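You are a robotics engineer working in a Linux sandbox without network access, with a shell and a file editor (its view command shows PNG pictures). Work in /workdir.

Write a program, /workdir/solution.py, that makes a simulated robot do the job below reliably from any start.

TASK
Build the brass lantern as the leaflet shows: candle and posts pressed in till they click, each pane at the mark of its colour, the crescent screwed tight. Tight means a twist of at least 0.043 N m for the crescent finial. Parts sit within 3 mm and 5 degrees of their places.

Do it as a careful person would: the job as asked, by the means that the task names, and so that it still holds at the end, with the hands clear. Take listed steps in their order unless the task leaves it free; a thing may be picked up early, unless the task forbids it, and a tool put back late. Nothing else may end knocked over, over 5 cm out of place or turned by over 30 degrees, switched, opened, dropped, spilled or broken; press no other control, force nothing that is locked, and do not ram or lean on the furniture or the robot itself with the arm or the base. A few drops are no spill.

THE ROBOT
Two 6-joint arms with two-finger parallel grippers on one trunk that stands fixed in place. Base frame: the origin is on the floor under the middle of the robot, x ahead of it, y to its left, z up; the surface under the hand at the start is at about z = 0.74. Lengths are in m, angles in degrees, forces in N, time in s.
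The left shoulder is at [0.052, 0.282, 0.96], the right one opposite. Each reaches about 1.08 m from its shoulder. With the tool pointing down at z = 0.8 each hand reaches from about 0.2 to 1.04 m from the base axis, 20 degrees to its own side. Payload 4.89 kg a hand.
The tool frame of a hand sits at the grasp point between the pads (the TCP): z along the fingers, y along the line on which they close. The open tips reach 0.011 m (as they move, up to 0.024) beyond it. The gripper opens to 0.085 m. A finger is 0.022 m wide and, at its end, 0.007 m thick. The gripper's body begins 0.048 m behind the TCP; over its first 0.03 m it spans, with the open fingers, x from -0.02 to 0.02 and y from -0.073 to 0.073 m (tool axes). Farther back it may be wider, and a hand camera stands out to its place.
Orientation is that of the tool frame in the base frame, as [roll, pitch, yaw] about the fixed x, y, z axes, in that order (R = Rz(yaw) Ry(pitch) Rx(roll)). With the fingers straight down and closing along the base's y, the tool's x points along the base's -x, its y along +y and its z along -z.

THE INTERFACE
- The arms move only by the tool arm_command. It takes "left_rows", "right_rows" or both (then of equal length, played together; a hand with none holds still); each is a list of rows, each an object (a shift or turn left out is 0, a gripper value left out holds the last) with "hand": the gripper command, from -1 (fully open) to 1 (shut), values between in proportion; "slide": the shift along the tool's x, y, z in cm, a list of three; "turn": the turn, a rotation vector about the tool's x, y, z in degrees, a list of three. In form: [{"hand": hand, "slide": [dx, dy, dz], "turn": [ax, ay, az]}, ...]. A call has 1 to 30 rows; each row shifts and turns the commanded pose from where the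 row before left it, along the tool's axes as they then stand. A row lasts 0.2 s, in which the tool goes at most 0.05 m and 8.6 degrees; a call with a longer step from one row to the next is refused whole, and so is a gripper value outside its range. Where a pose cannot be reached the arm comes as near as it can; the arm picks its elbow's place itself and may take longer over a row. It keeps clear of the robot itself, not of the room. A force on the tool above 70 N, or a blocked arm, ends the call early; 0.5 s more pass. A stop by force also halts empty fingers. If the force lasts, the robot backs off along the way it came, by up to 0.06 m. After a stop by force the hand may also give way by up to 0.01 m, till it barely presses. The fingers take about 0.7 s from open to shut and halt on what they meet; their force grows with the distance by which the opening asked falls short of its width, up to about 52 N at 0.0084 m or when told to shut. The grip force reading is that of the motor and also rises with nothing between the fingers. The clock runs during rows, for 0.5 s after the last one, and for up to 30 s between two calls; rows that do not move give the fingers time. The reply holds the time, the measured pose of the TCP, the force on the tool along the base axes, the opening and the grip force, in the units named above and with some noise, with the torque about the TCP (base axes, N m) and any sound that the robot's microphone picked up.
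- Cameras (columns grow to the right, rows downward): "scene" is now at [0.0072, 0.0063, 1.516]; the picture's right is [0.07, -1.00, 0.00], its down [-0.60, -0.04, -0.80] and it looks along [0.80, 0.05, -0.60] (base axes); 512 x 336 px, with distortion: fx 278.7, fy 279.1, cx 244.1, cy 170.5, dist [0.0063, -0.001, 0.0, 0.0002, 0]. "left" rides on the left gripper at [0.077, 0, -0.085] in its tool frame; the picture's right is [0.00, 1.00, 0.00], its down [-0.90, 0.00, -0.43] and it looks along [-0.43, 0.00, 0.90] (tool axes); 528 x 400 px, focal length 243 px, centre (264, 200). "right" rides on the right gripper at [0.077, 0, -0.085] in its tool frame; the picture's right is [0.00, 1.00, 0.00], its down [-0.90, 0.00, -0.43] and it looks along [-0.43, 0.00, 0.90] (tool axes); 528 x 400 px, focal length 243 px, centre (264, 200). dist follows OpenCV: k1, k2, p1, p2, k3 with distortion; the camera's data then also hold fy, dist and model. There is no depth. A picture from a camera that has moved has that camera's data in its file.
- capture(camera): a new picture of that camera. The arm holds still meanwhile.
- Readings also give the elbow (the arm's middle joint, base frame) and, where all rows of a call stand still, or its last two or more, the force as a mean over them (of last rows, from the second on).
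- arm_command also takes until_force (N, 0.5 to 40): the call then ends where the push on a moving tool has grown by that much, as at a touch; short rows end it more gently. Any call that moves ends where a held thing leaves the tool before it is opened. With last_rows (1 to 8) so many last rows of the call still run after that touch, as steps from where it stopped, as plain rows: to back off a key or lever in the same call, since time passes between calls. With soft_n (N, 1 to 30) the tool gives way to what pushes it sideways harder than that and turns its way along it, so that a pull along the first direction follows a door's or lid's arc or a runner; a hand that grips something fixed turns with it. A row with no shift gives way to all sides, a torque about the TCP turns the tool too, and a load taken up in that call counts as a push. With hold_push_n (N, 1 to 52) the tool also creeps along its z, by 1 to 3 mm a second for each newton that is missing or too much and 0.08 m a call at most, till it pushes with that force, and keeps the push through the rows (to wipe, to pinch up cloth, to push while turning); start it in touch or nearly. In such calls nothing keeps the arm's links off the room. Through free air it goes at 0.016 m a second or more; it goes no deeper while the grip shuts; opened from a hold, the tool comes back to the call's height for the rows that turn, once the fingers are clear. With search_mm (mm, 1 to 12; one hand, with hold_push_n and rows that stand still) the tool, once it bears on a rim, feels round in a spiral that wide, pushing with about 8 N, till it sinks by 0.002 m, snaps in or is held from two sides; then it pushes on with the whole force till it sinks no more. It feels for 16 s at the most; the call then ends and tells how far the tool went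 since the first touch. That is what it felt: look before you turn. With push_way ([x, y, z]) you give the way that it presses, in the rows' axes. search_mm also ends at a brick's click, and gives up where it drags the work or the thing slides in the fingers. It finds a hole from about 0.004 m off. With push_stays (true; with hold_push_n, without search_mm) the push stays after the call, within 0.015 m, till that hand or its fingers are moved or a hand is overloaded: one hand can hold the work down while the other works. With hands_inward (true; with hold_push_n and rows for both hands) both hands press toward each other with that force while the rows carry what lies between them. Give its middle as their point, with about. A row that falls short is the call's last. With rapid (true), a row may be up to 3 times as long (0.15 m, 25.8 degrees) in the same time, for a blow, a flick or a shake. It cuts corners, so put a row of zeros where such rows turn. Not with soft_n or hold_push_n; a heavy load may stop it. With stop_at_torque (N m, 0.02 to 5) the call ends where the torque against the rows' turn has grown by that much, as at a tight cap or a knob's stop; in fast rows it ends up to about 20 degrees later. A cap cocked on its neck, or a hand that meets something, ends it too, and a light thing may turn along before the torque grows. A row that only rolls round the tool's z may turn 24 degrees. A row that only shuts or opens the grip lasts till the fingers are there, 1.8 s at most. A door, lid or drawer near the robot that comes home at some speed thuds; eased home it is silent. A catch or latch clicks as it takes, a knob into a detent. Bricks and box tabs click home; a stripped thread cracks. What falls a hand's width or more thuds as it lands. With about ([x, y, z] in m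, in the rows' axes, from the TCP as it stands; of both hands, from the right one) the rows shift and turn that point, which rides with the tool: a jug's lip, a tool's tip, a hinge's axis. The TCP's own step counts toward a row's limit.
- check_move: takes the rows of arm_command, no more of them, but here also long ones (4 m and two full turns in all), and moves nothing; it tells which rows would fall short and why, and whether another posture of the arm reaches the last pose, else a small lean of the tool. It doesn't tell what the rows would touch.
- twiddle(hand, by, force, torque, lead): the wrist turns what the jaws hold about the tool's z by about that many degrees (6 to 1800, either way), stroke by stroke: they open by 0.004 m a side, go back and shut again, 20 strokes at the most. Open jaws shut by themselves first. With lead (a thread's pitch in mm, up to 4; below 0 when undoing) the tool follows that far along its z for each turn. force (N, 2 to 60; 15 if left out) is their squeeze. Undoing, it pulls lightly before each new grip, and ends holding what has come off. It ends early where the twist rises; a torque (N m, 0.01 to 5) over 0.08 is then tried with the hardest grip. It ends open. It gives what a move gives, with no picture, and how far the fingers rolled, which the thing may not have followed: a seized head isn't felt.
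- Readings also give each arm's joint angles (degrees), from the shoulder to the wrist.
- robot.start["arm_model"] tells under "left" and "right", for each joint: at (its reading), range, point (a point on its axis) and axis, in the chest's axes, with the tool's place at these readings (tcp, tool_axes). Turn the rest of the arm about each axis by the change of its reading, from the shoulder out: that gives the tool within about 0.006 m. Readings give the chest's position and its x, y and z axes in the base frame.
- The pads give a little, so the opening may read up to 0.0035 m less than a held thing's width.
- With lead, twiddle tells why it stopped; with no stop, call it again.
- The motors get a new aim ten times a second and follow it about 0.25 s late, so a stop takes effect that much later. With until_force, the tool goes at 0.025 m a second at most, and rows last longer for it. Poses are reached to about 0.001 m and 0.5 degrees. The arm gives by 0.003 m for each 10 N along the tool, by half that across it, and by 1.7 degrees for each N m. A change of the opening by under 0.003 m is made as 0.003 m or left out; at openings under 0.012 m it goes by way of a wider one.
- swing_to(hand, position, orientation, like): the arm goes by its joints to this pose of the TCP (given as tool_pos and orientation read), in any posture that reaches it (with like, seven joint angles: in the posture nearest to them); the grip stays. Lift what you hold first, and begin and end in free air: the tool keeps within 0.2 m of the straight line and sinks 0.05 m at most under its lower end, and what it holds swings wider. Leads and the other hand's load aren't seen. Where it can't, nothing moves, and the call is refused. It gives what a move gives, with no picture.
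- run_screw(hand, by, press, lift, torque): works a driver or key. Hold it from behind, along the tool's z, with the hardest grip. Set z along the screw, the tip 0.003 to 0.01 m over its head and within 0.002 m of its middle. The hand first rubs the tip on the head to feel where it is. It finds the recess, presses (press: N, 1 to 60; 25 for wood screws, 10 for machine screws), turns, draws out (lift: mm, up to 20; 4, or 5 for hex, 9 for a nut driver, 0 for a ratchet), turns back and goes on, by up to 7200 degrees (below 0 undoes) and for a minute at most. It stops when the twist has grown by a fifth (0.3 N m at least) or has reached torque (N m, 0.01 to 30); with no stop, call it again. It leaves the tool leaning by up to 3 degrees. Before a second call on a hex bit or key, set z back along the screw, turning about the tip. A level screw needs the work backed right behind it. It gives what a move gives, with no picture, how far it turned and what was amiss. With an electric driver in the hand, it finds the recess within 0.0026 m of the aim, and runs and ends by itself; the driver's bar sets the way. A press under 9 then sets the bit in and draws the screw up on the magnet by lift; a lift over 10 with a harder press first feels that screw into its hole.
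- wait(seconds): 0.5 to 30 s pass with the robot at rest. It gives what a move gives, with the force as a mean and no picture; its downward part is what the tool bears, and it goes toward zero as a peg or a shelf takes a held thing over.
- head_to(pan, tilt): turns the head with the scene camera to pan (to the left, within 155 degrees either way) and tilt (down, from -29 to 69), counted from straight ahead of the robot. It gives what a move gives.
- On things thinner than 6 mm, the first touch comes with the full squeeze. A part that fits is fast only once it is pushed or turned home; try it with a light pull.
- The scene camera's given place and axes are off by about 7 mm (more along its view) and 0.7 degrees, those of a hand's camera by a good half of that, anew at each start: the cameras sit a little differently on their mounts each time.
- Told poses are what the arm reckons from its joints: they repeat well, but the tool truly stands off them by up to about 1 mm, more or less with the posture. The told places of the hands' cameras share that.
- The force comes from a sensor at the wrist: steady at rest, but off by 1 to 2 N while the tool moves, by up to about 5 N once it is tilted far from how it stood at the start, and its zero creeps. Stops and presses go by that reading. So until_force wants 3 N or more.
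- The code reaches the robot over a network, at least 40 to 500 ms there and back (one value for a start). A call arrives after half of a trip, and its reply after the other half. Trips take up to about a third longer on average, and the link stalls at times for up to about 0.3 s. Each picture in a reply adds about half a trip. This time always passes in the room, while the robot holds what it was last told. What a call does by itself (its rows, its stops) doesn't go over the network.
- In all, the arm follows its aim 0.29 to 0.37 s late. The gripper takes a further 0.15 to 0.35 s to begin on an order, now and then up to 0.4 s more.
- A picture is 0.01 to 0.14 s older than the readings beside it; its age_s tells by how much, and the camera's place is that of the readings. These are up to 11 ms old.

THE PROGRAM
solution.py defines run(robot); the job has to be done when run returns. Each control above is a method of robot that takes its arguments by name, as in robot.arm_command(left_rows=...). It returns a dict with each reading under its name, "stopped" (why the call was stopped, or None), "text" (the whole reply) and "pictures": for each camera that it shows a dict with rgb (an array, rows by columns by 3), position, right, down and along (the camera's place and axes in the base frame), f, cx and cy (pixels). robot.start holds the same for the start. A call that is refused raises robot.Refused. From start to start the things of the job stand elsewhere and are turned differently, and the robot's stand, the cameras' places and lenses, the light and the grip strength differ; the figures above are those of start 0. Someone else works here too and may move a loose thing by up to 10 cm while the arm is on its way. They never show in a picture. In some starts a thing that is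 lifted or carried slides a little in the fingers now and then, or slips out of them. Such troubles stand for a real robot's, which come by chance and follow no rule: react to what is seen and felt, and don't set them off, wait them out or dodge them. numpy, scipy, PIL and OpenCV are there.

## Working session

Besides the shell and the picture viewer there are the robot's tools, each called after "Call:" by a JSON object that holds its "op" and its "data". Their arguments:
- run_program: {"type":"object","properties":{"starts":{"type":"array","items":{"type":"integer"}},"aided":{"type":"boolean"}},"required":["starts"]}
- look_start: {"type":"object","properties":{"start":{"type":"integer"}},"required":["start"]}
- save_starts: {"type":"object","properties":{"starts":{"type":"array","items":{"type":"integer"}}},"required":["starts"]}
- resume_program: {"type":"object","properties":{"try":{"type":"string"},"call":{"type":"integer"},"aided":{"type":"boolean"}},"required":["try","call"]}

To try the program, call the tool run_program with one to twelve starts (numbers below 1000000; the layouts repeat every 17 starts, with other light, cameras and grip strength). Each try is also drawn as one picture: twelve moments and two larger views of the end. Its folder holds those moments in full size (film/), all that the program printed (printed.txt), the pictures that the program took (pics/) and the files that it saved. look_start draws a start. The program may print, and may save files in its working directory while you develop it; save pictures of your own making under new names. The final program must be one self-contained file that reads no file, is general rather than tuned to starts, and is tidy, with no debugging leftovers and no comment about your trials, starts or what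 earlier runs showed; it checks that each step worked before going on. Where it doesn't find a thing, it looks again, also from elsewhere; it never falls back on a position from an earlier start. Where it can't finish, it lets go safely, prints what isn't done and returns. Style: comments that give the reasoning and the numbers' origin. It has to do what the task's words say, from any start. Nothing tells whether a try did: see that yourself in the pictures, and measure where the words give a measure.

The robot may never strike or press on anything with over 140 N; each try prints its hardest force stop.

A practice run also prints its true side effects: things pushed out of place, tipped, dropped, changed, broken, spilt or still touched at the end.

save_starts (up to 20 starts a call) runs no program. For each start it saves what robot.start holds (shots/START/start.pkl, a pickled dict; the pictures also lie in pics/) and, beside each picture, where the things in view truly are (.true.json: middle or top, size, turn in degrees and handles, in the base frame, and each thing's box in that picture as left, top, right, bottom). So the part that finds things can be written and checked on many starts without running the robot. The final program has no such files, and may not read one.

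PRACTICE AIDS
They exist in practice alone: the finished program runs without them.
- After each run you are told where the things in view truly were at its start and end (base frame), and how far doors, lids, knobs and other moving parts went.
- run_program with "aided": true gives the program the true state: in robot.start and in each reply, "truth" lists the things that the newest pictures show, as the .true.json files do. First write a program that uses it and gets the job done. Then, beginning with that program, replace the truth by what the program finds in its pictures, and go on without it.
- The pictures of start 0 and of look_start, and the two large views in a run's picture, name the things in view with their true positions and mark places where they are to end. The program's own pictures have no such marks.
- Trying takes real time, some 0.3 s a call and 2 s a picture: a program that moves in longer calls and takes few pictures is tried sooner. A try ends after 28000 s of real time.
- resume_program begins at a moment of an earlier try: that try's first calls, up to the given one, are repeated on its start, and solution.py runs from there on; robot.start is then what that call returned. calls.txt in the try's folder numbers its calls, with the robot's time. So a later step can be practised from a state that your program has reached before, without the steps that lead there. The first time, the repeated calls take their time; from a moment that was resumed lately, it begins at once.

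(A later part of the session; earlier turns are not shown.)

```bash
cd /workdir; sed -n 420,885p solution.py
```

```text
    return np.clip((value - none) / (full - none), 0, 1)


def hues(rgb):
    """Log ratios red to green and blue to green, which shade hardly changes. The 8 calms dark pixels."""
    logs = np.log(np.float32(rgb) + 8)
    return logs[..., 0] - logs[..., 1], logs[..., 2] - logs[..., 1]


class Eye:
    """What is particular to one hand camera: how it sits on the tool and its colour cast."""

    def __init__(self, rgb):
        self.mount = MOUNT
        u, v = hues(rgb)
        cloth = (u + v < -0.25) & (u < -0.05) & (v < 0) & (rgb[..., 1] > 40)
        self.cloth_hue = (np.median(u[cloth]), np.median(v[cloth])) if cloth.mean() > 0.05 else (-0.22, -0.21)

    def true_hues(self, rgb):
        """Hues counted from the cloth's, which takes the colour cast out: grey then lies at (0.22, 0.2),
        wood near (0.5, -0.2), brass from (0.3, -0.2) to (0.7, -2)."""
        u, v = hues(rgb)
        return u - self.cloth_hue[0], v - self.cloth_hue[1]

    def likeness(self, rgb):
        """For each stuff and pixel, 0 to 1."""
        (u, v), light = self.true_hues(rgb), np.float32(rgb.max(-1))
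        warm, lit = u - v, ramp(light, 25, 45)
        cloth = (ramp(abs(warm), 0.3, 0.15) * ramp(u + v, 0.36, 0.24) * ramp(u + v, -0.9, -0.6)
                 * ramp(light, 10, 22) * ramp(light, 215, 190))
        red = ramp(u + 0.4 * v, 0.5, 0.75) * lit
        green = ramp(u + v, -0.35, -0.6) * ramp(u, 0.15, -0.05) * lit
        blue = ramp(v, 0.3, 0.48) * lit
        yellow = ramp(warm, 0.25, 0.55) * ramp(u, -0.05, 0.15) * (1 - 0.8 * red)
        woody = ramp(u + 0.4 * v, 0.26, 0.36) * ramp(v, -1.2, -0.8)
        brass = np.maximum(yellow * (1 - 0.7 * woody), 0.8 * ramp(light, 220, 245) * (1 - woody))  # it may glare white
        white = ramp(u, 0.1, 0.18) * ramp(warm, 0.8, 0.55) * ramp(light, 45, 80) * (1 - blue)
        colour = np.max([red, green, blue], 0)
        return np.stack([cloth, brass, yellow * woody, white, red, green, blue, colour]).astype(np.float32)


def sample(image, pixels):
    """The image at fractional pixels (an array ... x 2 with two leading axes); 0 outside."""
    return cv2.remap(image, np.ascontiguousarray(pixels, np.float32), None, cv2.INTER_LINEAR)


def viewpoint(point, heading, tilt, distance):
    """The tool pose whose camera looks at a point; the tool is tilted from straight down toward the heading."""
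    return (shift(*point) @ turn("z", heading) @ turn("y", -tilt) @ DOWN
            @ shift(*-carry(MOUNT, [0, 0, distance])))


class Sight:
    """What a camera would see from a tool pose, given the robot's bulk."""

    SIZE = np.array([528, 400])

    def __init__(self, eye, tool, balls):
        self.eye, self.tool, self.balls = eye, tool, balls
        self.robot_depth = self._robot_depth()

    @property
    def camera(self):
        return self.tool @ self.eye.mount

    def _robot_depth(self):
        depth = np.full(self.SIZE[::-1], np.inf, np.float32)
        centres = carry(inverse(self.camera), self.balls[:, :3])
        for k in np.argsort(-centres[:, 2]):
            centre, radius = centres[k], self.balls[k, 3] + 1.5 * MM
            if centre[2] > 1.3 * radius:
                scale = FOCAL / centre[2]
                stretch = np.linalg.norm(centre) / centre[2]
                oval = (tuple(centre[:2] * scale + CENTRE), (2 * radius * scale * stretch, 2 * radius * scale),
                        np.degrees(np.arctan2(centre[1], centre[0])))
                cv2.ellipse(depth, oval, float(centre[2] - radius), -1)
        return depth

    def project(self, points, camera=None):
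        """Pixels and depths of points in the base frame."""
        local = carry(inverse(self.camera if camera is None else camera), points)
        return local[..., :2] / np.maximum(local[..., 2:], 1e-3) * FOCAL + CENTRE, local[..., 2]

    def shows(self, pixels, depth, border=4):
        """Whether points lie in the picture and in front of the robot."""
        index = np.clip(pixels, 0, self.SIZE - 1).astype(int)
        inside = np.all((pixels > border) & (pixels < self.SIZE - 1 - border), -1) & (depth > 0.05)
        return inside & (self.robot_depth[index[..., 1], index[..., 0]] > depth)

    def uncovered(self, things):
        """A mask of the pixels that none of the things takes up."""
        mask = np.ones(self.SIZE[::-1], np.uint8)
        for thing in things:
            for corners in thing.shape.pieces:
                pixels, depth = self.project(carry(thing.frame, corners))
                if depth.min() > 0.03:
                    cv2.fillConvexPoly(mask, cv2.convexHull(pixels.round().astype(np.int32)), 0)
        return mask

    def cast(self, things, pixels, camera=None):
        """Depth, stuff and index of the first of the things at each pixel."""
        camera = self.camera if camera is None else camera
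        rays = np.c_[(pixels - CENTRE) / FOCAL, np.ones(len(pixels))]
        depth, stuff, owner = np.full(len(rays), np.inf), np.full(len(rays), CLOTH), np.full(len(rays), -1)
        for index, thing in enumerate(things):
            local = inverse(thing.frame) @ camera
            hit, hit_stuff = thing.shape.cast(local[:3, 3], rays @ local[:3, :3].T)
            first = hit < depth
            depth[first], stuff[first], owner[first] = hit[first], hit_stuff[first], index
        return depth, stuff, owner


class View(Sight):
    """A sight with its picture."""

    def __init__(self, eye, tool, balls, rgb):
        super().__init__(eye, tool, balls)
        self.rgb = cv2.GaussianBlur(np.uint8(rgb), (0, 0), 0.6)

    def rgb_at(self, points, things=()):
        """The colours at those points that the robot and the things don't hide."""
        pixels, depth = self.project(points)
        seen = self.shows(pixels, depth) & (self.cast(things, pixels)[0] > depth - 6 * MM) & (depth < 0.55)
        index = pixels[seen].round().astype(int)
        return self.rgb[index[:, 1], index[:, 0]]

    def belies(self, thing):
        """Whether bare cloth shows where the thing should be."""
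        cloth = self.eye.likeness(self.rgb_at(carry(thing.frame, thing.shape.core)))[CLOTH]
        return len(cloth) > 0.5 * len(thing.shape.core) and cloth.mean() > 0.45


class Outline:
    """Points on a thing's edges at which this view should show a change of stuff."""

    def __init__(self, view, camera, thing, things):
        shape, local = thing.shape, inverse(thing.frame) @ camera
        start, end, one, other = shape.edges.transpose(1, 0, 2)
        facing = [((local[:3, 3] - start) * normal).sum(1) > 0 for normal in (one, other)]
        rim = facing[0] != facing[1]
        start, end, outward, stuff = start[rim], end[rim], (one + other)[rim], shape.stuffs[shape.edge_piece[rim]]

        def project(points):
            return view.project(points, local)

        # One point to every 3 pixels; the golden ratio spreads the remainders over short edges.
        lengths = np.minimum(np.linalg.norm(project(end)[0] - project(start)[0], axis=1), 300)
        counts = (lengths / 3 + np.arange(len(lengths)) * 0.618 % 1).astype(int)
        edge = np.repeat(np.arange(len(counts)), counts)
        share = (np.arange(len(edge)) - (np.cumsum(counts) - counts)[edge] + 0.5) / counts[edge]
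        points = start[edge] + share[:, None] * (end - start)[edge]
        pixels, depth = project(points)
        run = project(points + 0.01 * (end - start)[edge])[0] - pixels
        normals = run[:, ::-1] * [1, -1] / (np.linalg.norm(run, axis=1, keepdims=True) + 1e-12)
        normals *= np.sign(((project(points + 1e-4 * outward[edge])[0] - pixels) * normals).sum(1))[:, None]
        keep = view.shows(pixels + 2 * normals, depth) & view.shows(pixels - 2 * normals, depth)
        points, pixels, depth, normals, stuff = (each[keep] for each in (points, pixels, depth, normals, stuff[edge]))
        probes = np.vstack([pixels + offset * normals for offset in (-1.2, 0.3, 1.8)])
        hit, hit_stuff, owner = (a.reshape(3, -1) for a in view.cast(things, probes, camera))
        keep = ((owner[0] == things.index(thing)) & (hit_stuff[0] == stuff) & (hit[1] > depth - 3 * MM)
                & (hit_stuff[1] != stuff) & (hit_stuff[2] != stuff) & (hit[2] > depth - 12 * MM))
        self.thing, self.points, self.pixels, self.normals = thing, points[keep], pixels[keep], normals[keep]
        self.inside, self.outside = stuff[keep], hit_stuff[2][keep]

    def slopes(self, camera, pivot):
        """Where the points show now, and how they move along their normals with a step of the pivot or the camera."""
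        world = carry(self.thing.frame, self.points)
        local = carry(inverse(camera), world)
        slope = FOCAL / local[:, 2:] * np.c_[self.normals, -(self.normals * local[:, :2]).sum(1) / local[:, 2]]
        own = slope @ camera[:3, :3].T @ pivot[:3, :3]
        return (local[:, :2] / local[:, 2:] * FOCAL + CENTRE, np.c_[own, np.cross(carry(inverse(pivot), world), own)],
                -np.c_[slope, np.cross(local, slope)])

    def scan(self, view, span):
        """Along each point's normal: offsets (pixels), the colour change there, and how well it suits the edge."""
        offsets = np.arange(-span - 1.5, span + 1.6, 0.5)
        pixels = self.pixels[:, None] + offsets[:, None] * self.normals[:, None]
        rgb, rows = sample(view.rgb, pixels), np.arange(len(pixels))
        like, light = view.eye.likeness(rgb), rgb.mean(-1)
        tone = rgb - 0.8 * light[..., None]  # shiny brass is full of light and dark bands, so mostly the colour counts
        inside, outside = like[self.inside, rows], like[self.outside, rows]
        outside = np.maximum(outside, 0.6 * (1 - inside))  # the room, the robot or a shadow may lie behind
        inside[(self.outside == WOOD) & (not self.thing.on)] = 1  # brass that lies on wood takes on its hue
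        change = np.linalg.norm(tone[:, 5:-1] - tone[:, 1:-5], axis=-1)
        contrast = np.tanh(change / (0.3 * light[:, 3:-3] + 10))
        return offsets[3:-3], change, contrast * (0.15 + 0.85 * inside[:, :-6]) * (0.15 + 0.85 * outside[:, 6:])


def best_slide(scans, normals, span):
    """The shift in the picture that lays the most points on suitable edges."""
    offsets, suit = scans[0][0], np.vstack([scan[2] for scan in scans])
    steps = np.arange(-int(span), int(span) + 1)
    slides = np.array([(a, b) for a in steps for b in steps if np.hypot(a, b) <= span])
    index = ((slides @ normals.T - offsets[0]) * 2).round().astype(int).clip(0, len(offsets) - 1)
    score = suit[np.arange(len(normals)), index].sum(1)
    return slides[np.argmax(score * (1 - 0.2 * (slides ** 2).sum(1) / span ** 2))]


def pick_edges(scan, expected, width):
    """The best edge near the expected offset for each point, to a fraction of a pixel, and its weight."""
    offsets, change, suit = scan
    best = (suit * np.exp(-0.5 * ((offsets - expected[:, None]) / width) ** 2)).argmax(1)
    near = change * (abs(offsets - offsets[best][:, None]) < 1.6)
    peak = np.maximum(near - 0.6 * near.max(1, keepdims=True), 0) + 1e-9 * (near > 0)
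    return peak @ offsets / (peak.sum(1) + 1e-12), ramp(suit[np.arange(len(best)), best], 0.12, 0.5)


class Guess:
    """Things that move as one, and by how much they may be off: mm along and degrees about the axes of a pivot."""

    def __init__(self, things, spread, pivot=None):
        self.things, self.frames = things, [thing.frame for thing in things]
        self.pivot = shift(*things[0].middle) if pivot is None else pivot
        self.spread = np.r_[np.array(spread[:3]) * MM, np.radians(spread[3:])] + 1e-6
        self.points = 0  # after a fit: how many outline points should show,
        self.support = 0.0  # and which share of them lies on an edge

    @property
    def merit(self):
        """For choosing between fits to the same views. A quarter of the points find some edge by chance."""
        return self.points * (self.support - 0.25)

    def place(self, step):
        move = nudged(self.pivot, step) @ inverse(self.pivot)
        for thing, frame in zip(self.things, self.frames):
            thing.frame = move @ frame

    def undo(self):
        self.place(np.zeros(6))


def fit(guesses, views, things, span=8, mount_spread=(0, 0), view_spread=None):
    """Moves the guesses until their outlines lie on the pictures' edges (robust least squares).

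    span is how far off they may appear, in pixels. With mount_spread (mm, degrees) the cameras' seats are
    fitted too. view_spread gives for each view by how many mm its told pose may be off."""
    def spread(mm, degrees):
        return np.repeat([mm * MM, np.radians(degrees)], 3) + 1e-6

    eyes = list(dict.fromkeys(view.eye for view in views))
    mounts = [eye.mount for eye in eyes]
    view_spread = [0.5] * len(views) if view_spread is None else view_spread
    spreads = np.array([guess.spread for guess in guesses] + [spread(*mount_spread)] * len(eyes)
                       + [spread(mm, 0.1 * mm) for mm in view_spread])
    steps = np.zeros_like(spreads)

    def camera(v):
        e = eyes.index(views[v].eye)
        return nudged(views[v].tool @ nudged(mounts[e], steps[len(guesses) + e]), steps[v - len(views)])

    for stage, width in enumerate((3, 2, 1.3, 1)):
        reach = span if stage == 0 else span / 2 if stage == 1 else 0
        matches = []
        for g, guess in enumerate(guesses):
            for v, view in enumerate(views):
                outlines = [Outline(view, camera(v), thing, things) for thing in guess.things]
                outlines = [outline for outline in outlines if len(outline.points)]
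                if not outlines:
                    continue
                scans = [outline.scan(view, np.ceil(reach + 2 * width)) for outline in outlines]
                normals = np.vstack([outline.normals for outline in outlines])
                slide = best_slide(scans, normals, reach) if reach and len(normals) > 15 else np.zeros(2)
                for outline, scan in zip(outlines, scans):
                    offset, weight = pick_edges(scan, outline.normals @ slide, width)
                    matches.append((g, v, outline, outline.pixels + offset[:, None] * outline.normals, weight))
        for softness in (4 * width, width, 0.6 * width, 0.6 * width):
            hessian = np.diag(spreads.ravel() ** -2.0)
            gradient = steps.ravel() * spreads.ravel() ** -2.0
            tally = np.zeros((len(guesses), 2))
            for g, v, outline, found, weight in matches:
                pixels, by_thing, by_camera = outline.slopes(camera(v), nudged(guesses[g].pivot, steps[g]))
                miss = ((pixels - found) * outline.normals).sum(1)
                jacobian = np.c_[by_thing, by_camera, by_camera]
                blocks = [g, len(guesses) + eyes.index(views[v].eye), len(steps) - len(views) + v]
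                columns = (6 * np.array(blocks)[:, None] + np.arange(6)).ravel()
                trust = weight / (1 + (miss / softness) ** 2)  # one point counts as good to about a pixel
                hessian[np.ix_(columns, columns)] += jacobian.T @ (jacobian * trust[:, None])
                gradient[columns] += jacobian.T @ (miss * trust)
                tally[g] += len(miss), weight @ ramp(abs(miss), 1.8, 0.8)
            steps -= np.linalg.solve(hessian, gradient).reshape(-1, 6)
            for guess, step in zip(guesses, steps):
                guess.place(step)
    for guess, (points, agreeing) in zip(guesses, tally):
        guess.points, guess.support = int(points), agreeing / max(points, 1)
    if mount_spread[0]:
        for e, eye in enumerate(eyes):
            eye.mount = nudged(mounts[e], steps[len(guesses) + e])


def evidence(sight, thing, things):
    """What a picture from here would tell of a thing's pose: its share of a fit's normal equations."""
    slopes = Outline(sight, sight.camera, thing, things).slopes(sight.camera, thing.frame)[1]
    return slopes.T @ slopes


def vagueness(known, thing):
    """By how many mm a thing's foot stays in doubt, given the sum of the evidence."""
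    variance = np.diag(np.linalg.inv(known + np.diag(np.repeat([3 * MM, np.radians(4)], 3) ** -2.0)))
    rim = 0 if thing.period == ROUND else thing.shape.corners[:, 0].max()
    return np.sqrt(variance @ np.array([1, 1, 0.5, 0.03, 0.03, rim]) ** 2) / MM


class TableMap:
    """The views laid over the table at chosen heights. A surface looks alike in all views at its own height,
    and a place is empty if any view sees the cloth through it."""

    CELL, LAYER, PAD = 3 * MM, 8 * MM, 50
    XS, YS = np.arange(0.45, 1.3, CELL), np.arange(-0.78, 0.78, CELL)  # all that the arms can reach

    def __init__(self, views, known):
        self.views, self.known, self.layers = views, known, {}
        self.free = [view.uncovered(known) for view in views]

    def layer(self, level):
        """Each stuff's mean likeness over the views, 0 to 255; for the cloth the greatest."""
        if level not in self.layers:
            points = np.stack(np.broadcast_arrays(self.XS[:, None], self.YS, TABLE + level * self.LAYER), -1)
            total, count = np.zeros((len(STUFFS), *points.shape[:2]), np.float32), 0
            for view, free in zip(self.views, self.free):
                pixels, depth = view.project(points)
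                shown = view.shows(pixels, depth) & (depth < 0.65) & (sample(free, pixels) > 0)
                like = view.eye.likeness(sample(view.rgb, pixels)[shown])
                total[CLOTH, shown] = np.maximum(total[CLOTH, shown], like[CLOTH])
                total[1:, shown] += like[1:]
                count = count + shown
            total[1:] /= np.maximum(count, min(2, len(self.views)))
            self.layers[level] = np.pad(np.uint8(255 * total), ((0, 0), (self.PAD,) * 2, (self.PAD,) * 2))
        return self.layers[level]

    def bare(self):
        """The cells where cloth was seen."""
        return self.layer(0)[CLOTH, self.PAD:-self.PAD, self.PAD:-self.PAD] > 127

    def distance_to_edge(self):
        """For each cell, how far it lies inside the table's edge."""
        cloth = cv2.morphologyEx(self.bare().astype(np.uint8), cv2.MORPH_OPEN, np.ones((9, 9)))
        top = cv2.fillConvexPoly(np.zeros_like(cloth), cv2.convexHull(cv2.findNonZero(cloth)), 1)
        return cv2.distanceTransform(np.pad(top, 1), cv2.DIST_L2, 5)[1:-1, 1:-1] * self.CELL

    def backdrop(self, things):
        """Points on a fence round all at the back that is neither cloth nor a part: the leaflet and the wall.
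        The leaflet is an A3 card that leans back by 15 degrees or more."""
        other = ~self.bare() & (self.distance_to(things) > 0.03) & (self.XS[:, None] > 0.95)
        other = cv2.morphologyEx(other.astype(np.uint8), cv2.MORPH_OPEN, np.ones((15, 15)))
        i, j = np.nonzero(other > cv2.erode(other, np.ones((3, 3))))
        return np.vstack([np.c_[self.XS[i] + 0.27 * up, self.YS[j], np.full(len(i), TABLE + up)]
                          for up in np.arange(0, 0.3, 0.01)])

    @classmethod
    def cells(cls, points):
        """The indices of the cells nearest to some points."""
        return tuple(((points[..., k] - axis[0]) / cls.CELL).round().astype(int).clip(0, len(axis) - 1)
                     for k, axis in enumerate((cls.XS, cls.YS)))

    @classmethod
    def distance_to(cls, things):
        """For each cell, how far it lies from the nearest of the things, seen from above."""
        free = np.ones((len(cls.XS), len(cls.YS)), np.uint8)
        for thing in things:
            free[cls.cells(carry(thing.frame, thing.shape.skin))] = 0
        return cv2.distanceTransform(free, cv2.DIST_L2, 5) * cls.CELL

    def search(self, layout, period):
        """The best few (score, pose on the table) for a layout, a list of (shape, pose over the table).
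        period is the turn after which it looks the same."""
        def mean(stuff, points, yaw):
            """For each place, a stuff's mean likeness at points that lie thus from it."""
            total = np.zeros((len(self.XS), len(self.YS)), np.uint16)
            for i, j, level in (carry(turn("z", yaw), points) / [self.CELL, self.CELL, self.LAYER]).round().astype(int):
                total += self.layer(level)[stuff, i + self.PAD:, j + self.PAD:][:len(self.XS), :len(self.YS)]
            return np.float32(total) / 255 / len(points)

        faces, margin, core = self._probes(layout)
        yaws = np.arange(0, period, 6 if layout[0][0].radius > 0.04 else 12)
        # Its stuffs should show, cloth round it, and above all no cloth through it.
        scores = np.array([np.prod([mean(stuff, points, yaw) for stuff, points in faces.items()], 0) ** (1 / len(faces))
                           * mean(CLOTH, margin, yaw) * (1 - mean(CLOTH, core, yaw)) ** 6 for yaw in yaws])
        scores[:, self.distance_to(self.known) < 6 * MM] = 0
        peaks = []
        for _ in range(6):
            k, i, j = np.unravel_index(scores.argmax(), scores.shape)
            peaks.append((scores[k, i, j], on_table(self.XS[i], self.YS[j], yaws[k])))
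            # The map tells a turn badly, so other turns at the same place stay in the running.
            alike = abs((yaws - yaws[k] + period / 2) % period - period / 2) < 17
            scores[alike, max(i - 8, 0):i + 9, max(j - 8, 0):j + 9] = 0
        return [(score, spot) for score, spot in peaks if score > max(0.1, 0.6 * peaks[0][0])]

    @staticmethod
    def _probes(layout):
        """Points of a layout: of each stuff some that show from above, some on the table round it, some inside."""
        pick = np.random.default_rng(0)
        skin = np.vstack([carry(frame, shape.skin) for shape, frame in layout])
        points, stuffs = [], []
        for yaw in range(0, 360, 60):
            origin = carry(turn("z", yaw), [0.25, 0, 0.4])
            rays = pick.choice(skin, 300) - origin
            hits = [shape.cast(carry(inverse(frame), origin), rays @ frame[:3, :3]) for shape, frame in layout]
            depth, stuff = np.array(hits).transpose(1, 0, 2)
            first = (depth.argmin(0), np.arange(len(rays)))
            met = np.isfinite(depth[first])
            points.append(origin + rays[met] * depth[first][met, None])
            stuffs.append(stuff[first][met].astype(int))
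        points, stuffs = np.vstack(points), np.concatenate(stuffs)
        faces = {stuff: pick.choice(points[stuffs == stuff], 50)
                 for stuff in set(stuffs) if (stuffs == stuff).mean() > 0.02}
        around = pick.uniform(skin.min(0) - 0.015, skin.max(0) + 0.015, (4000, 3)) * [1, 1, 0]
        distance = cKDTree(skin[:, :2]).query(around[:, :2])[0]
        core = np.vstack([carry(frame, shape.core) for shape, frame in layout])
        return faces, around[(distance > 7 * MM) & (distance < 15 * MM)][:50], pick.choice(core, 50)


def signs_of(thing, view, known):
    """For each pixel, from -1 where the cloth shows to 1 where a stuff of the thing does and no known thing has it."""
    like, around = view.eye.likeness(view.rgb), cv2.medianBlur(view.rgb, 21)
    # On wood, brass shows only by its gleam.
    gleam = ramp(view.rgb[..., 1] / (around[..., 1] + 8.0), 1.05, 1.25) * view.eye.likeness(around)[WOOD]
    like[BRASS], like[WOOD] = np.maximum(like[BRASS], gleam), like[WOOD] * (1 - gleam)
    # Thin lines of brass can look red too, so before known brass only a broad patch counts.
    brassy = view.uncovered([other for other in known if BRASS in other.shape.stuffs]) == 0
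    like[RED][brassy] = cv2.erode(like[RED], np.ones((5, 5)))[brassy]
    own = [(like[stuff] - 0.6 * like[WOOD]) * view.uncovered([other for other in known if stuff in other.shape.stuffs])
           for stuff in set(thing.shape.stuffs)]
    return (np.max(own, 0) - like[CLOTH]) * np.isinf(view.robot_depth)


def leaning_poses(thing, views, known, backdrop):
    """A few poses, at any slant, in which a thing fills what shows its colours and leaves none of it outside its rim.
    They are drawn at random round the likeliest points in space, and the best are bred in ever finer steps."""
    signs, dice, shape = [signs_of(thing, view, known) for view in views], np.random.default_rng(0), thing.shape

    def sign_at(points):
        total = np.zeros(points.shape[:2])
        for view, sign in zip(views, signs):
            pixels, depth = view.project(points)
            total += sample(sign, pixels) * (depth > 0.05) * (depth < 0.55)
        return np.where(points[..., 2] > TABLE - 2 * MM, total, -len(views))

    xs, ys = TableMap.XS[::2], TableMap.YS[::2]
    space = np.stack(np.broadcast_arrays(xs[:, None, None], ys[:, None], TABLE + np.arange(0.003, 0.13, 0.006)), -1)
    space = space.reshape(len(xs), -1, 3)
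    back = np.full(len(TableMap.YS), np.inf)  # the leaflet, whose pictures show brass too
    np.minimum.at(back, TableMap.cells(backdrop)[1], backdrop[:, 0])
    in_front = space[..., 0] < back[TableMap.cells(space)[1]]
    seeds = space.reshape(-1, 3)[np.argsort(-sign_at(space) * in_front, None)[:150]]
    # The rim is a rectangle round the thing's two longest sides, 4 mm off.
    size, probes, turns = np.ptp(shape.corners, axis=0), dice.choice(shape.core, 60), Rotation.random(20000, dice)
    rim = dice.uniform(-1, 1, (40, 3)) * (np.arange(3) != size.argmin())
    rim = rim / abs(rim).max(1, keepdims=True) * (size / 2 + 4 * MM)
    places = dice.choice(seeds, len(turns)) - turns.apply(dice.choice(shape.core, len(turns)) - shape.middle)
    for step in (6, 4, 3, 2, 1.5, 1):
        inside, outside = (sign_at(places[:, None] + points @ turns.as_matrix().transpose(0, 2, 1))
                           for points in (probes - shape.middle, rim))
        best = np.argsort(np.maximum(outside, 0).mean(1) - inside.mean(1))[:200]
        finds = [pose(places[k], turns[k].as_matrix()) @ shift(*-shape.middle) for k in best]
        parents = np.repeat(best, 20)
        places = places[parents] + dice.normal(0, step * MM, (len(parents), 3))
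        turns = Rotation.from_rotvec(dice.normal(0, step * MM / shape.radius, (len(parents), 3))) * turns[parents]
    poses = []
    while finds and len(poses) < 4:
        poses.append(finds[0])
        filled = cKDTree(carry(finds[0], shape.core))
        finds = [find for find in finds if filled.query(carry(find, probes))[0].max() > 0.012]
    return poses


# ---------------------------------------------------------------------------------------------
```

```bash
cd /workdir; sed -n 885,1345p solution.py
```

```text
# ---------------------------------------------------------------------------------------------
# Moving: what to keep clear of, a way round it, and the calls to the robot
# ---------------------------------------------------------------------------------------------

ROOMY = 0.04  # a gap that leaves nothing to wish for
TIGHT = 0.008  # the least gap on a journey: the arm follows late and cuts corners a little
SLIDE = 0.02  # how far a part can slide down in the fingers unnoticed: they overlap it by little more
ROW_SLIDE, ROW_TURN = 0.045, 8.0  # just under the most that a row may take
ABOVE_ALL = TABLE + 0.135  # no loose part stands higher than a post in its rack
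GIVE_ALONG, GIVE_ACROSS = 0.3 * MM, 0.15 * MM  # how far the arm gives for each N, from the task
NOTHING = np.zeros((0, 3))
STILL = [{}] * 3  # rows after which the force is told as a mean


def jaw_row(opening):
    return {"hand": max(1 - 2 * opening / FULL_OPENING, -1)}


class NoWay(Trouble):
    """No clear way was found, and nothing has moved."""


class Arm:
    def __init__(self, name, side, start):
        self.name, self.side, self.eye = name, side, Eye(start["pictures"][name]["rgb"])
        self.home = shift(0.55, -0.34 * side, 1.02) @ DOWN  # out of the other's way and above all things
        self.retreat = shift(0.46, -0.42 * side, 1.1) @ DOWN  # still farther out of it
        self.other = None
        self.load, self.attempts = None, 0  # the thing that it holds, and how often it has tried to put that in
        self.gripped = self.in_hand = np.eye(4)  # the load's pose in the tool frame: at the grip, and as last measured
        self.read(start)

    def read(self, reply):
        axes = Rotation.from_euler("xyz", reply[self.name + "_orientation"], degrees=True).as_matrix()
        self.tool, self.opening = pose(reply[self.name + "_tool_pos"], axes), reply[self.name + "_width"]
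        self.force, self.torque = np.array(reply[self.name + "_ft_force"]), np.array(reply[self.name + "_ft_torque"])
        self.joints = joints_for(self.side, self.tool)
        self.roll = self.side * self.joints[5]  # the wrist's turn, counted about the tool's z
        if self.load:
            self.load.frame = self.tool @ self.in_hand

    def hold(self, thing):
        self.load, thing.on, self.attempts = thing, None, 0
        self.gripped = self.in_hand = inverse(self.tool) @ thing.frame

    def reaches(self, tool):
        return within_reach(joints_for(self.side, tool))

    def balls(self, tool=None, opening=None):
        joints = self.joints if tool is None else joints_for(self.side, tool)
        return arm_balls(self.side, joints, opening or self.opening)[1]

    def cargo(self):
        """Points on the load, in the tool frame."""
        return carry(self.in_hand, self.load.shape.coarse_skin) if self.load else NOTHING

    def effort(self, tool):
        """Roughly how far it is to a pose, in m; a turn of the wrist takes as long as 0.3 m for each radian."""
        turns = np.radians(joints_for(self.side, tool) - self.joints)[3:]
        return np.hypot(np.linalg.norm(tool[:3, 3] - self.tool[:3, 3]), 0.3 * np.linalg.norm(turns))


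def padded(balls):
    """The bigger a ball, the less exactly it follows the arm."""
    return np.c_[balls[:, :3], balls[:, 3] + 0.2 * np.maximum(balls[:, 3] - 4.5 * MM, 0)]


class Space:
    """What one arm has to keep clear of: table, room, things, and the other arm if its balls are given."""

    def __init__(self, cell, arm, spared=(), beside=None):
        things = [thing for thing in cell.things if thing is not arm.load and thing not in spared]
        self.tree = cKDTree(np.vstack([cell.backdrop] + [carry(thing.frame, thing.shape.skin) for thing in things]))
        self.arm, self.floor, self.beside = arm, cell.floor, None if beside is None else padded(beside)
        now = padded(arm.balls())
        self.left = max(cell.left, (now[:, 1] + now[:, 3]).max())
        self.right = min(cell.right, (now[:, 1] - now[:, 3]).min())
        if arm.load:  # a post that topples reaches 0.11 m and may roll as far again; on the floor it is lost
            self.hazards = 2 * ramp(TableMap.distance_to(things), 0.11, 0) + 8 * ramp(cell.to_edge, 0.24, 0.05) ** 2

    def risk(self, tool):
        """The harm of a slip here: least when low over open cloth, more when high or near things or the edge."""
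        if not self.arm.load:
            return 0
        corners = carry(tool @ self.arm.in_hand, self.arm.load.shape.corners)
        return self.hazards[TableMap.cells(corners.mean(0))] + (corners[:, 2].min() - TABLE) / 0.1

    def snags(self, tool, cargo):
        """Whether the cargo would catch on something if it had slid down in the fingers."""
        return np.isfinite(self.tree.query(carry(tool, cargo) - SLIDE * UP, distance_upper_bound=5 * MM)[0]).any()

    def gap(self, joints, opening, cargo=NOTHING):
        """The least gap round the arm and its cargo, up to ROOMY."""
        tool, balls = arm_balls(self.arm.side, joints, opening)
        balls = np.vstack([padded(balls), np.c_[carry(tool, cargo), np.full(len(cargo), MM)]])
        centres, radii = balls[:, :3], balls[:, 3]
        gaps = [ROOMY, (centres[:, 2] - radii)[centres[:, 0] > 0.25].min(initial=9) - self.floor,
                TIGHT + (np.minimum(self.left - centres[:, 1], centres[:, 1] - self.right) - radii).min()]
        for some in (radii < 0.02, radii >= 0.02):
            distance = self.tree.query(centres[some], distance_upper_bound=ROOMY + radii[some].max())[0]
            gaps.append((distance - radii[some]).min())
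        if self.beside is not None:
            gaps.append(gap_between(balls, self.beside, ROOMY))
        return min(gaps)

    def gap_at(self, tools, opening, cargo=NOTHING):
        """The least gap over some tool poses; far below zero if one is out of reach."""
        postures = [joints_for(self.arm.side, tool) for tool in tools]
        return min(self.gap(joints, opening, cargo) for joints in postures) if all(map(within_reach, postures)) else -1


def line(start, end, pace, turn_pace=ROW_TURN):
    """Poses along the straight line after start, no farther apart than the paces."""
    distance, angle = apart(start, end)
    count, step = int(max(distance / pace, angle / turn_pace)) + 1, step_between(start, end)
    return [nudged(start, step * (k + 1) / count) for k in range(count)]


def waypoints(arm, goal, dice):
    """Joint angles by way of which a journey may go: above, behind and beside its ends, and with dice some at random.
    With a load there are low ones too, in rings round the ends and the middle."""
    tools = [arm.home]
    for end in (arm.tool, goal):
        inward = (shoulder(arm.side) - end[:3, 3]) * [1, 1, 0]
        inward /= np.linalg.norm(inward)
        for rise in (0.04, 0.11, 0.2):
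            raised = (shift(*(rise * UP + pull * inward)) @ end for pull in np.arange(0, 0.2, 0.02))
            tools.append(next(filter(arm.reaches, raised), end))
        tools += [end @ shift(z=-0.08), shift(*(0.03 * UP + 0.13 * inward)) @ end, pose(arm.home[:3, 3], end[:3, :3])]
        if dice:
            tools += [nudged(shift(z=0.08) @ end, dice.normal(0, [0.08] * 3 + [0.3] * 3)) for _ in range(20)]
            tools += [shift(*(far * axis)) @ end for far in (-0.07, 0.07) for axis in (end @ arm.in_hand)[:3, :3].T]
    for share, radius in ((0, 0.08), (0, 0.17), (0.5, 0.15), (0.5, 0.28), (1, 0.1), (1, 0.2)) if arm.load else ():
        tool = nudged(arm.tool, share * step_between(arm.tool, goal))
        drop = carry(tool, arm.cargo())[:, 2].min() - TABLE - ROOMY if radius > 0.09 else 0
        tools += [shift(*carry(turn("z", heading), [radius, 0, -drop])) @ tool for heading in range(0, 360, 45)]
    return [joints_for(arm.side, tool) for tool in tools if arm.reaches(tool)]


def route(space, goal, dice):
    """Tool poses along a short, roomy and safe way to the goal, or None. The legs are straight in the joints' angles,
    so they stay within reach; they are tested only as the search (A*) comes to need them. From a tight end the gap
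    has to widen at once; a thorough search, with dice, lets it stay as tight for a hand's width."""
    arm, opening, cargo = space.arm, space.arm.opening, space.arm.cargo()
    nodes = [arm.joints, joints_for(arm.side, goal)]
    ends = [(tool, space.gap(joints, opening, cargo)) for tool, joints in zip((arm.tool, goal), nodes)]
    if not arm.reaches(goal) or ends[1][1] < 0:
        return None
    nodes += [joints for joints in waypoints(arm, goal, dice) if space.gap(joints, opening, cargo) > TIGHT]

    def between(a, b, share):
        return nodes[a] + share * (nodes[b] - nodes[a])

    @lru_cache(None)
    def span(a, b):
        """A leg's length, and the same weighted with the risk."""
        tools = [skeleton(arm.side, between(a, b, share))[0] for share in np.linspace(0, 1, 9 if arm.load else 4)]
        steps = [np.hypot(far, 0.3 * np.radians(angle)) + 1e-6 for far, angle in map(apart, tools, tools[1:])]
        return sum(steps), sum(step * (1 + space.risk(tool)) for step, tool in zip(steps, tools[1:]))

    def length(a, b):
        return span(min(a, b), max(a, b))[0]

    def price(a, b):
        return span(min(a, b), max(a, b))[1]

    def walk(a, b):
        """A leg's cost and poses. No step is longer than the gap, so nothing is missed and tight spots are slow."""
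        share, cost, tools, gap = 0, price(a, b), [], space.gap(nodes[a], opening, cargo)
        while share < 1:
            step = np.clip(gap, 5 * MM, 0.025 if arm.load else ROOMY)
            share = min(share + step / length(a, b), 1)
            tools.append(skeleton(arm.side, between(a, b, share))[0])
            gap = space.gap(between(a, b, share), opening, cargo)
            if gap < min(TIGHT, *(at_end - 1.5 * MM + 0.1 * max(apart(end, tools[-1])[0] - 0.1 * bool(dice), 0)
                                  for end, at_end in ends)):
                return None
            cost += step * (5 * (1 - gap / ROOMY) ** 2 + 30 * space.snags(tools[-1], cargo))
        return cost, tools

    queue, ways = [(0, 0, 0, 0, [])], {}
    while queue:
        _, cost, a, b, tools = heapq.heappop(queue)
        if b in ways:
            continue
        if tools is None:
            leg = walk(a, b)
            if leg:
                heapq.heappush(queue, (cost + leg[0] + length(b, 1), cost + leg[0], a, b, leg[1]))
            continue
        ways[b] = ways[a] + ways[a][-1:] + tools if b else []  # with a pause at each corner
        if b == 1:
            return ways[b]
        for c in set(range(len(nodes))) - set(ways):
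            heapq.heappush(queue, (cost + 0.05 + price(b, c) + length(c, 1), cost + 0.05, b, c, None))
    return None


class Cell:
    """The robot and what is known of the things round it."""

    def __init__(self, robot):
        self.robot = robot
        self.arms = left, right = Arm("left", -1, robot.start), Arm("right", 1, robot.start)
        left.other, right.other = right, left
        self.things, self.heard, self.to_edge = [], [], None
        self.setbacks, self.dice = 0, np.random.default_rng(0)  # how often the present step has failed
        # Until the table has been seen: stay above all parts and short of the leaflet and the side wall.
        self.floor, self.left, self.right = ABOVE_ALL, 0.59, -0.59
        self.backdrop = np.array([(1.07 + 0.27 * up, y, TABLE + up)
                                  for y, up in product(np.arange(-0.5, 0.5, 0.01), np.arange(0, 0.3, 0.01))])

    def whim(self):
        """Added to the cost of each choice, so that a step that has failed is not repeated in just the same way."""
        return 0.15 * self.setbacks * self.dice.random()

    def group(self, thing):
        """A thing with all that stands in it."""
        return [thing] + [other for other in self.things if other.on is thing]

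    def vacant(self, thing):
        """Those of a part's berths in which no other stands, each as (rack or base, pose)."""
        taken = [other.frame for other in self.things if other.on and other.kind is thing.kind and other is not thing]
        return [(stand, stand.frame @ berth) for stand, berth in thing.berths
                if all(apart(frame, stand.frame @ berth)[0] > 0.015 for frame in taken)]

    def bed(self, thing):
        """The rack on whose top a part lies (None for the table), and the height of that."""
        for rack in (other for other in self.things if "rack" in other.name):
            size, within = rack.shape.corners.max(0), carry(inverse(rack.frame), thing.middle)
            if np.all(abs(within[:2]) < size[:2]) and thing.lowest > TABLE + size[2] - 8 * MM:
                return rack, TABLE + size[2]
        return None, TABLE

    def holder(self, thing):
        return next((arm for arm in self.arms if arm.load is thing), None)

    def view(self, arm, reply):
        return View(arm.eye, arm.tool, np.vstack([arm.balls(), arm.other.balls()]), reply["pictures"][arm.name]["rgb"])

    def look(self, arm):
        """A new picture. Any thing on the table that it belies is marked for a search."""
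        view = self.view(arm, self.robot.capture(camera=arm.name))
        for thing in self.things:
            if not thing.on and not self.holder(thing) and view.belies(thing):
                thing.doubted = True
        return view

    def command(self, arm, rows, **options):
        """Plays rows, and tells whether one of the stops in the options ended them."""
        opening = arm.opening
        for first in range(0, len(rows), 30):
            origin = arm.tool[:2, 3]
            reply = self.robot.arm_command(**{arm.name + "_rows": rows[first:first + 30]}, **options)
            self.heard.append(reply.get("heard") or "")
            for either in self.arms:
                either.read(reply)
            if reply["stopped"]:
                break
        # A stop halts the fingers, so after one they may be empty without having shut.
        emptied = reply["stopped"] and ("left the tool" in reply["stopped"] or arm.opening < opening - 3 * MM)
        for either in self.arms:
            if either.load and (either.opening < 2 * MM or either is arm and emptied):
                thing, either.load, way = either.load, None, arm.tool[:2, 3] - origin
                overrun = way * 0.03 / max(np.linalg.norm(way), 0.03)  # a stop takes effect 0.25 s late
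                thing.frame = shift(*(thing.middle[:2] - overrun), TABLE) @ resting(thing.shape, thing.frame)
                thing.doubted = True
                raise Trouble(f"the {thing.name} slipped out of the {either.name} hand")
        if reply["stopped"] and not options:
            for thing in self.things:
                pushed = np.linalg.norm(thing.middle - arm.tool[:3, 3]) < thing.shape.radius + 0.15
                thing.doubted |= pushed and not thing.on and not self.holder(thing)
            raise Trouble(f"the {arm.name} arm was stopped: {reply['stopped']}")
        return bool(reply["stopped"])

    def follow(self, arm, tools, settle=False, **options):
        """Moves through tool poses, reckoned from the measured pose so that errors don't add up."""
        rows, last = [], arm.tool
        for tool in tools:
            for ahead in line(last, tool, ROW_SLIDE):
                step, last = step_between(last, ahead), ahead
                rows.append({"slide": (100 * step[:3]).tolist(), "turn": np.degrees(step[3:]).tolist()})
        return self.command(arm, rows + (STILL if settle else []), **options)

    def glide(self, arm, goal, pace=0.012, **options):
        return self.follow(arm, line(arm.tool, goal, pace, ROW_TURN * pace / ROW_SLIDE * 2), **options)

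    def trim(self, arm, goal, point):
        """Brings a point of the tool frame within 0.3 mm of its goal; friction leaves a move short by up to 1 mm."""
        for _ in range(3):
            if np.linalg.norm(carry(arm.tool, point) - carry(goal, point)) > 0.3 * MM:
                self.glide(arm, goal)

    def jaws(self, arm, opening):
        self.command(arm, [jaw_row(opening)])

    def go(self, arm, goal, thorough=False):
        way = route(Space(self, arm, beside=arm.other.balls()), goal, self.dice if thorough else None)
        if way:
            self.follow(arm, way)
            if apart(arm.tool, goal)[0] > 0.01:
                raise Trouble(f"the {arm.name} arm fell short of its goal")
        return bool(way)

    def park(self, arm):
        return apart(arm.tool, arm.home)[0] < 0.01 or self.go(arm, arm.home) or self.go(arm, arm.home, True)

    def make_way(self, arm, tool):
        """Takes the other arm away if it stands close to a pose that this one will go straight on to."""
        for goal in () if arm.other.load else (arm.other.home, arm.other.retreat):
            if gap_between(padded(arm.balls(tool)), padded(arm.other.balls()), ROOMY) < 0.02:
                self.go(arm.other, goal)

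    def travel(self, arm, goal, opening=None):
        """Goes round all things to a pose, with the other arm moved aside if need be, and sets the empty jaws."""
        if opening and opening < arm.opening - 3 * MM:
            self.jaws(arm, opening)
        if not self.go(arm, goal):
            if not arm.other.load:
                self.park(arm.other)
            if not (self.go(arm, goal) or self.go(arm, goal, True)
                    or not arm.other.load and self.go(arm.other, arm.other.retreat) and self.go(arm, goal, True)):
                raise NoWay(f"there is no clear way for the {arm.name} arm")
        if opening and opening > arm.opening + 3 * MM:
            self.jaws(arm, opening)


# ---------------------------------------------------------------------------------------------
# Finding the things
# ---------------------------------------------------------------------------------------------

# (x, y, heading, tilt, distance) of views that show the right half of the table from several sides.
TOUR = [(0.68, -0.2, 20, -10, 0.42), (0.85, -0.25, -50, 5, 0.42), (0.98, -0.3, 0, 10, 0.38),
        (0.82, -0.25, 10, 0, 0.42), (0.85, -0.15, 55, 15, 0.4), (0.82, -0.1, 100, 0, 0.42)]
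SECOND_TOUR = [(0.62, -0.05, 80, -15, 0.42), (0.65, -0.38, 0, -15, 0.42), (0.9, -0.45, -20, 5, 0.38),
               (1.0, -0.3, 35, 15, 0.36), (1.0, -0.05, 20, 15, 0.34), (0.85, -0.1, -30, -5, 0.36)]
# Shares of an outline that lie on edges: a solid in its place has 0.6 to 0.9, a misplaced one mostly under 0.3.
SURE, SUPPORTED = 0.56, 0.45
SLENDER = ("post", "pane")


class Finder:
    def __init__(self, cell):
        self.cell = cell
        self.base, post_rack, pane_rack = Thing("base"), Thing("post rack"), Thing("pane rack")
        self.posts = [Thing("post", hole, post_rack, POST_HOLES) for hole in POST_HOLES]
        self.panes = [Thing("pane", groove, pane_rack, PANE_GROOVES) for groove in PANE_GROOVES]
        self.loose = {name: Thing(name) for name in ("crown", "dome", "candle", "finial")}
        cell.things = [self.base, post_rack, pane_rack, *self.loose.values(), *self.posts, *self.panes]
        for thing in cell.things:
            thing.doubted = not thing.on
        self.marks = None

    def views_from(self, arm, stations):
        """Pictures from those stations (point, heading, tilt, distance) to which there is a way."""
        views, space = [], Space(self.cell, arm)
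        for point, heading, tilt, distance in stations:
            tool = viewpoint(point, heading * arm.side, tilt, distance)
            if not arm.load and space.gap_at([tool], FULL_OPENING) > TIGHT:
                with suppress(NoWay):
                    self.cell.travel(arm, tool, FULL_OPENING)
                    views.append(self.cell.look(arm))
        return views

    def tour(self, stations):
        views = []
        for arm in self.cell.arms:
            if not arm.other.load:
                self.cell.park(arm.other)
            views += self.views_from(arm, [((x, y * arm.side, TABLE), *rest) for x, y, *rest in stations])
        return views

    def known(self):
        return [thing for thing in self.cell.things if not thing.doubted and not (thing.on and thing.on.doubted)]

    def doubted(self):
        return [thing for thing in self.cell.things if thing.doubted]

    def settle(self, thing, views, spread, alone=False):
        """Fits a thing, alone or with all that stands in it, to the nearest views, and gives the fitted guess."""
        views = sorted(views, key=lambda view: -view.shows(*view.project(thing.middle[None])).sum()
                       + np.linalg.norm(view.camera[:3, 3] - thing.middle))[:7]
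        guess = Guess([thing] if alone else self.cell.group(thing), spread)
        things = list(dict.fromkeys(self.known() + self.cell.group(thing.on or thing)))
        fit([guess], views, things, 6, view_spread=[1] * len(views))
        guess.support *= guess.points > 40
        return guess

    def standing(self, part, views):
        """The support for a part in its berth. In a rack it counts double, as brass hardly shows against wood."""
        support = self.settle(part, views, (1.5, 1.5, 1.5, 2, 2, 2)).support
        return support if part.on is self.base else min(2 * support, 1)

    def search(self, thing, views, table_map, enough):
        """Looks for a thing in its berths and all over the table, in each way that it can rest. Unless the best
        find has enough support the thing stays doubted, but is left there for a closer look."""
        group, trials = self.cell.group(thing), [(0, 0, thing.frame, None)]
        local = [inverse(thing.frame) @ member.frame for member in group]

        def put(frame):
            for member, within in zip(group, local):
                member.frame = frame @ within

        for rest in thing.kind.rests:
            layout = [(member.shape, rest @ within) for member, within in zip(group, local)]
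            for score, spot in table_map.search(layout, thing.period if lean_of(rest) < 1 else 360):
                put(spot @ rest)
                support = self.settle(thing, views, (6, 6, 0, 0, 0, 8)).support
                trials.append((score * support ** 2, support, thing.frame, None))
        for thing.on, thing.frame in self.cell.vacant(thing):
            support = self.standing(thing, views)
            trials.append((0.5 * support ** 2 * (support > SUPPORTED), support, thing.frame, thing.on))
        _, support, frame, thing.on = max(trials, key=lambda trial: trial[0])
        thing.doubted = support < enough
        put(frame)

    def looks_round(self, thing, distance=0.33):
        """Pictures from several sides of the place where a thing is thought to be, by the nearer hand if it can."""
        views, point = [], thing.middle
        stations = [(point, *slant, distance) for slant in ((-35, 0), (15, 15), (75, 0), (40, 25))]
        for arm in sorted(self.cell.arms, key=lambda arm: arm.side * point[1]):
            if len(views) < 3:
                views += self.views_from(arm, stations)
        return views

    def survey(self):
        """Finds all things, and reads the colours of the marks and panes."""
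        cell = self.cell
        views = [cell.view(arm, cell.robot.start) for arm in cell.arms]
        for count, stations in enumerate((TOUR, None, SECOND_TOUR, None) * 2):
            if count == 4:  # someone may have moved a thing between the pictures
                views = []
                for thing in cell.things:
                    thing.doubted = not thing.on
            if stations:
                views += self.tour(stations)
            else:  # a closer look at what is missing, or else at the colours
                for thing in self.doubted() or [self.base, self.panes[0].on]:
                    views += self.looks_round(thing)
            # Big things first: they show how the cameras sit, which sharpens the map for the small ones.
            for names in (("base",), ("post rack", "pane rack", "crown", "dome"), ("candle", "finial")):
                table_map = TableMap(views, self.known())
                for thing in self.doubted():
                    if thing.name in names:
                        self.search(thing, views, table_map, SURE if stations else SUPPORTED)
                guesses = [Guess(cell.group(thing), (4, 4, 0, 0, 0, 3)) for thing in self.known() if not thing.on]
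                if guesses:
                    fit(guesses, views, self.known(), 6, mount_spread=(3, 0.4))
            if not self.doubted() and self.read_colours(views):
                cell.floor, cell.to_edge = TABLE, table_map.distance_to_edge()
                cell.backdrop = table_map.backdrop(cell.things)
                across = TableMap.YS[cell.to_edge.any(0)]  # a wall can only stand beyond the table
                cell.left, cell.right = max(cell.left, across.max()), min(cell.right, across.min())
                return
        missing = ", ".join(thing.name for thing in self.doubted())
        raise Trouble(f"not found: {missing}" if missing else "the panes' colours don't match the marks")

    def read_colours(self, views):
        def colour(frame, ys, zs):
            points = carry(frame, [(0, y * MM, z * MM) for y, z in product(ys, zs)])
            u, v = np.hstack([view.eye.true_hues(view.rgb_at(points, self.cell.things)) for view in views])
```

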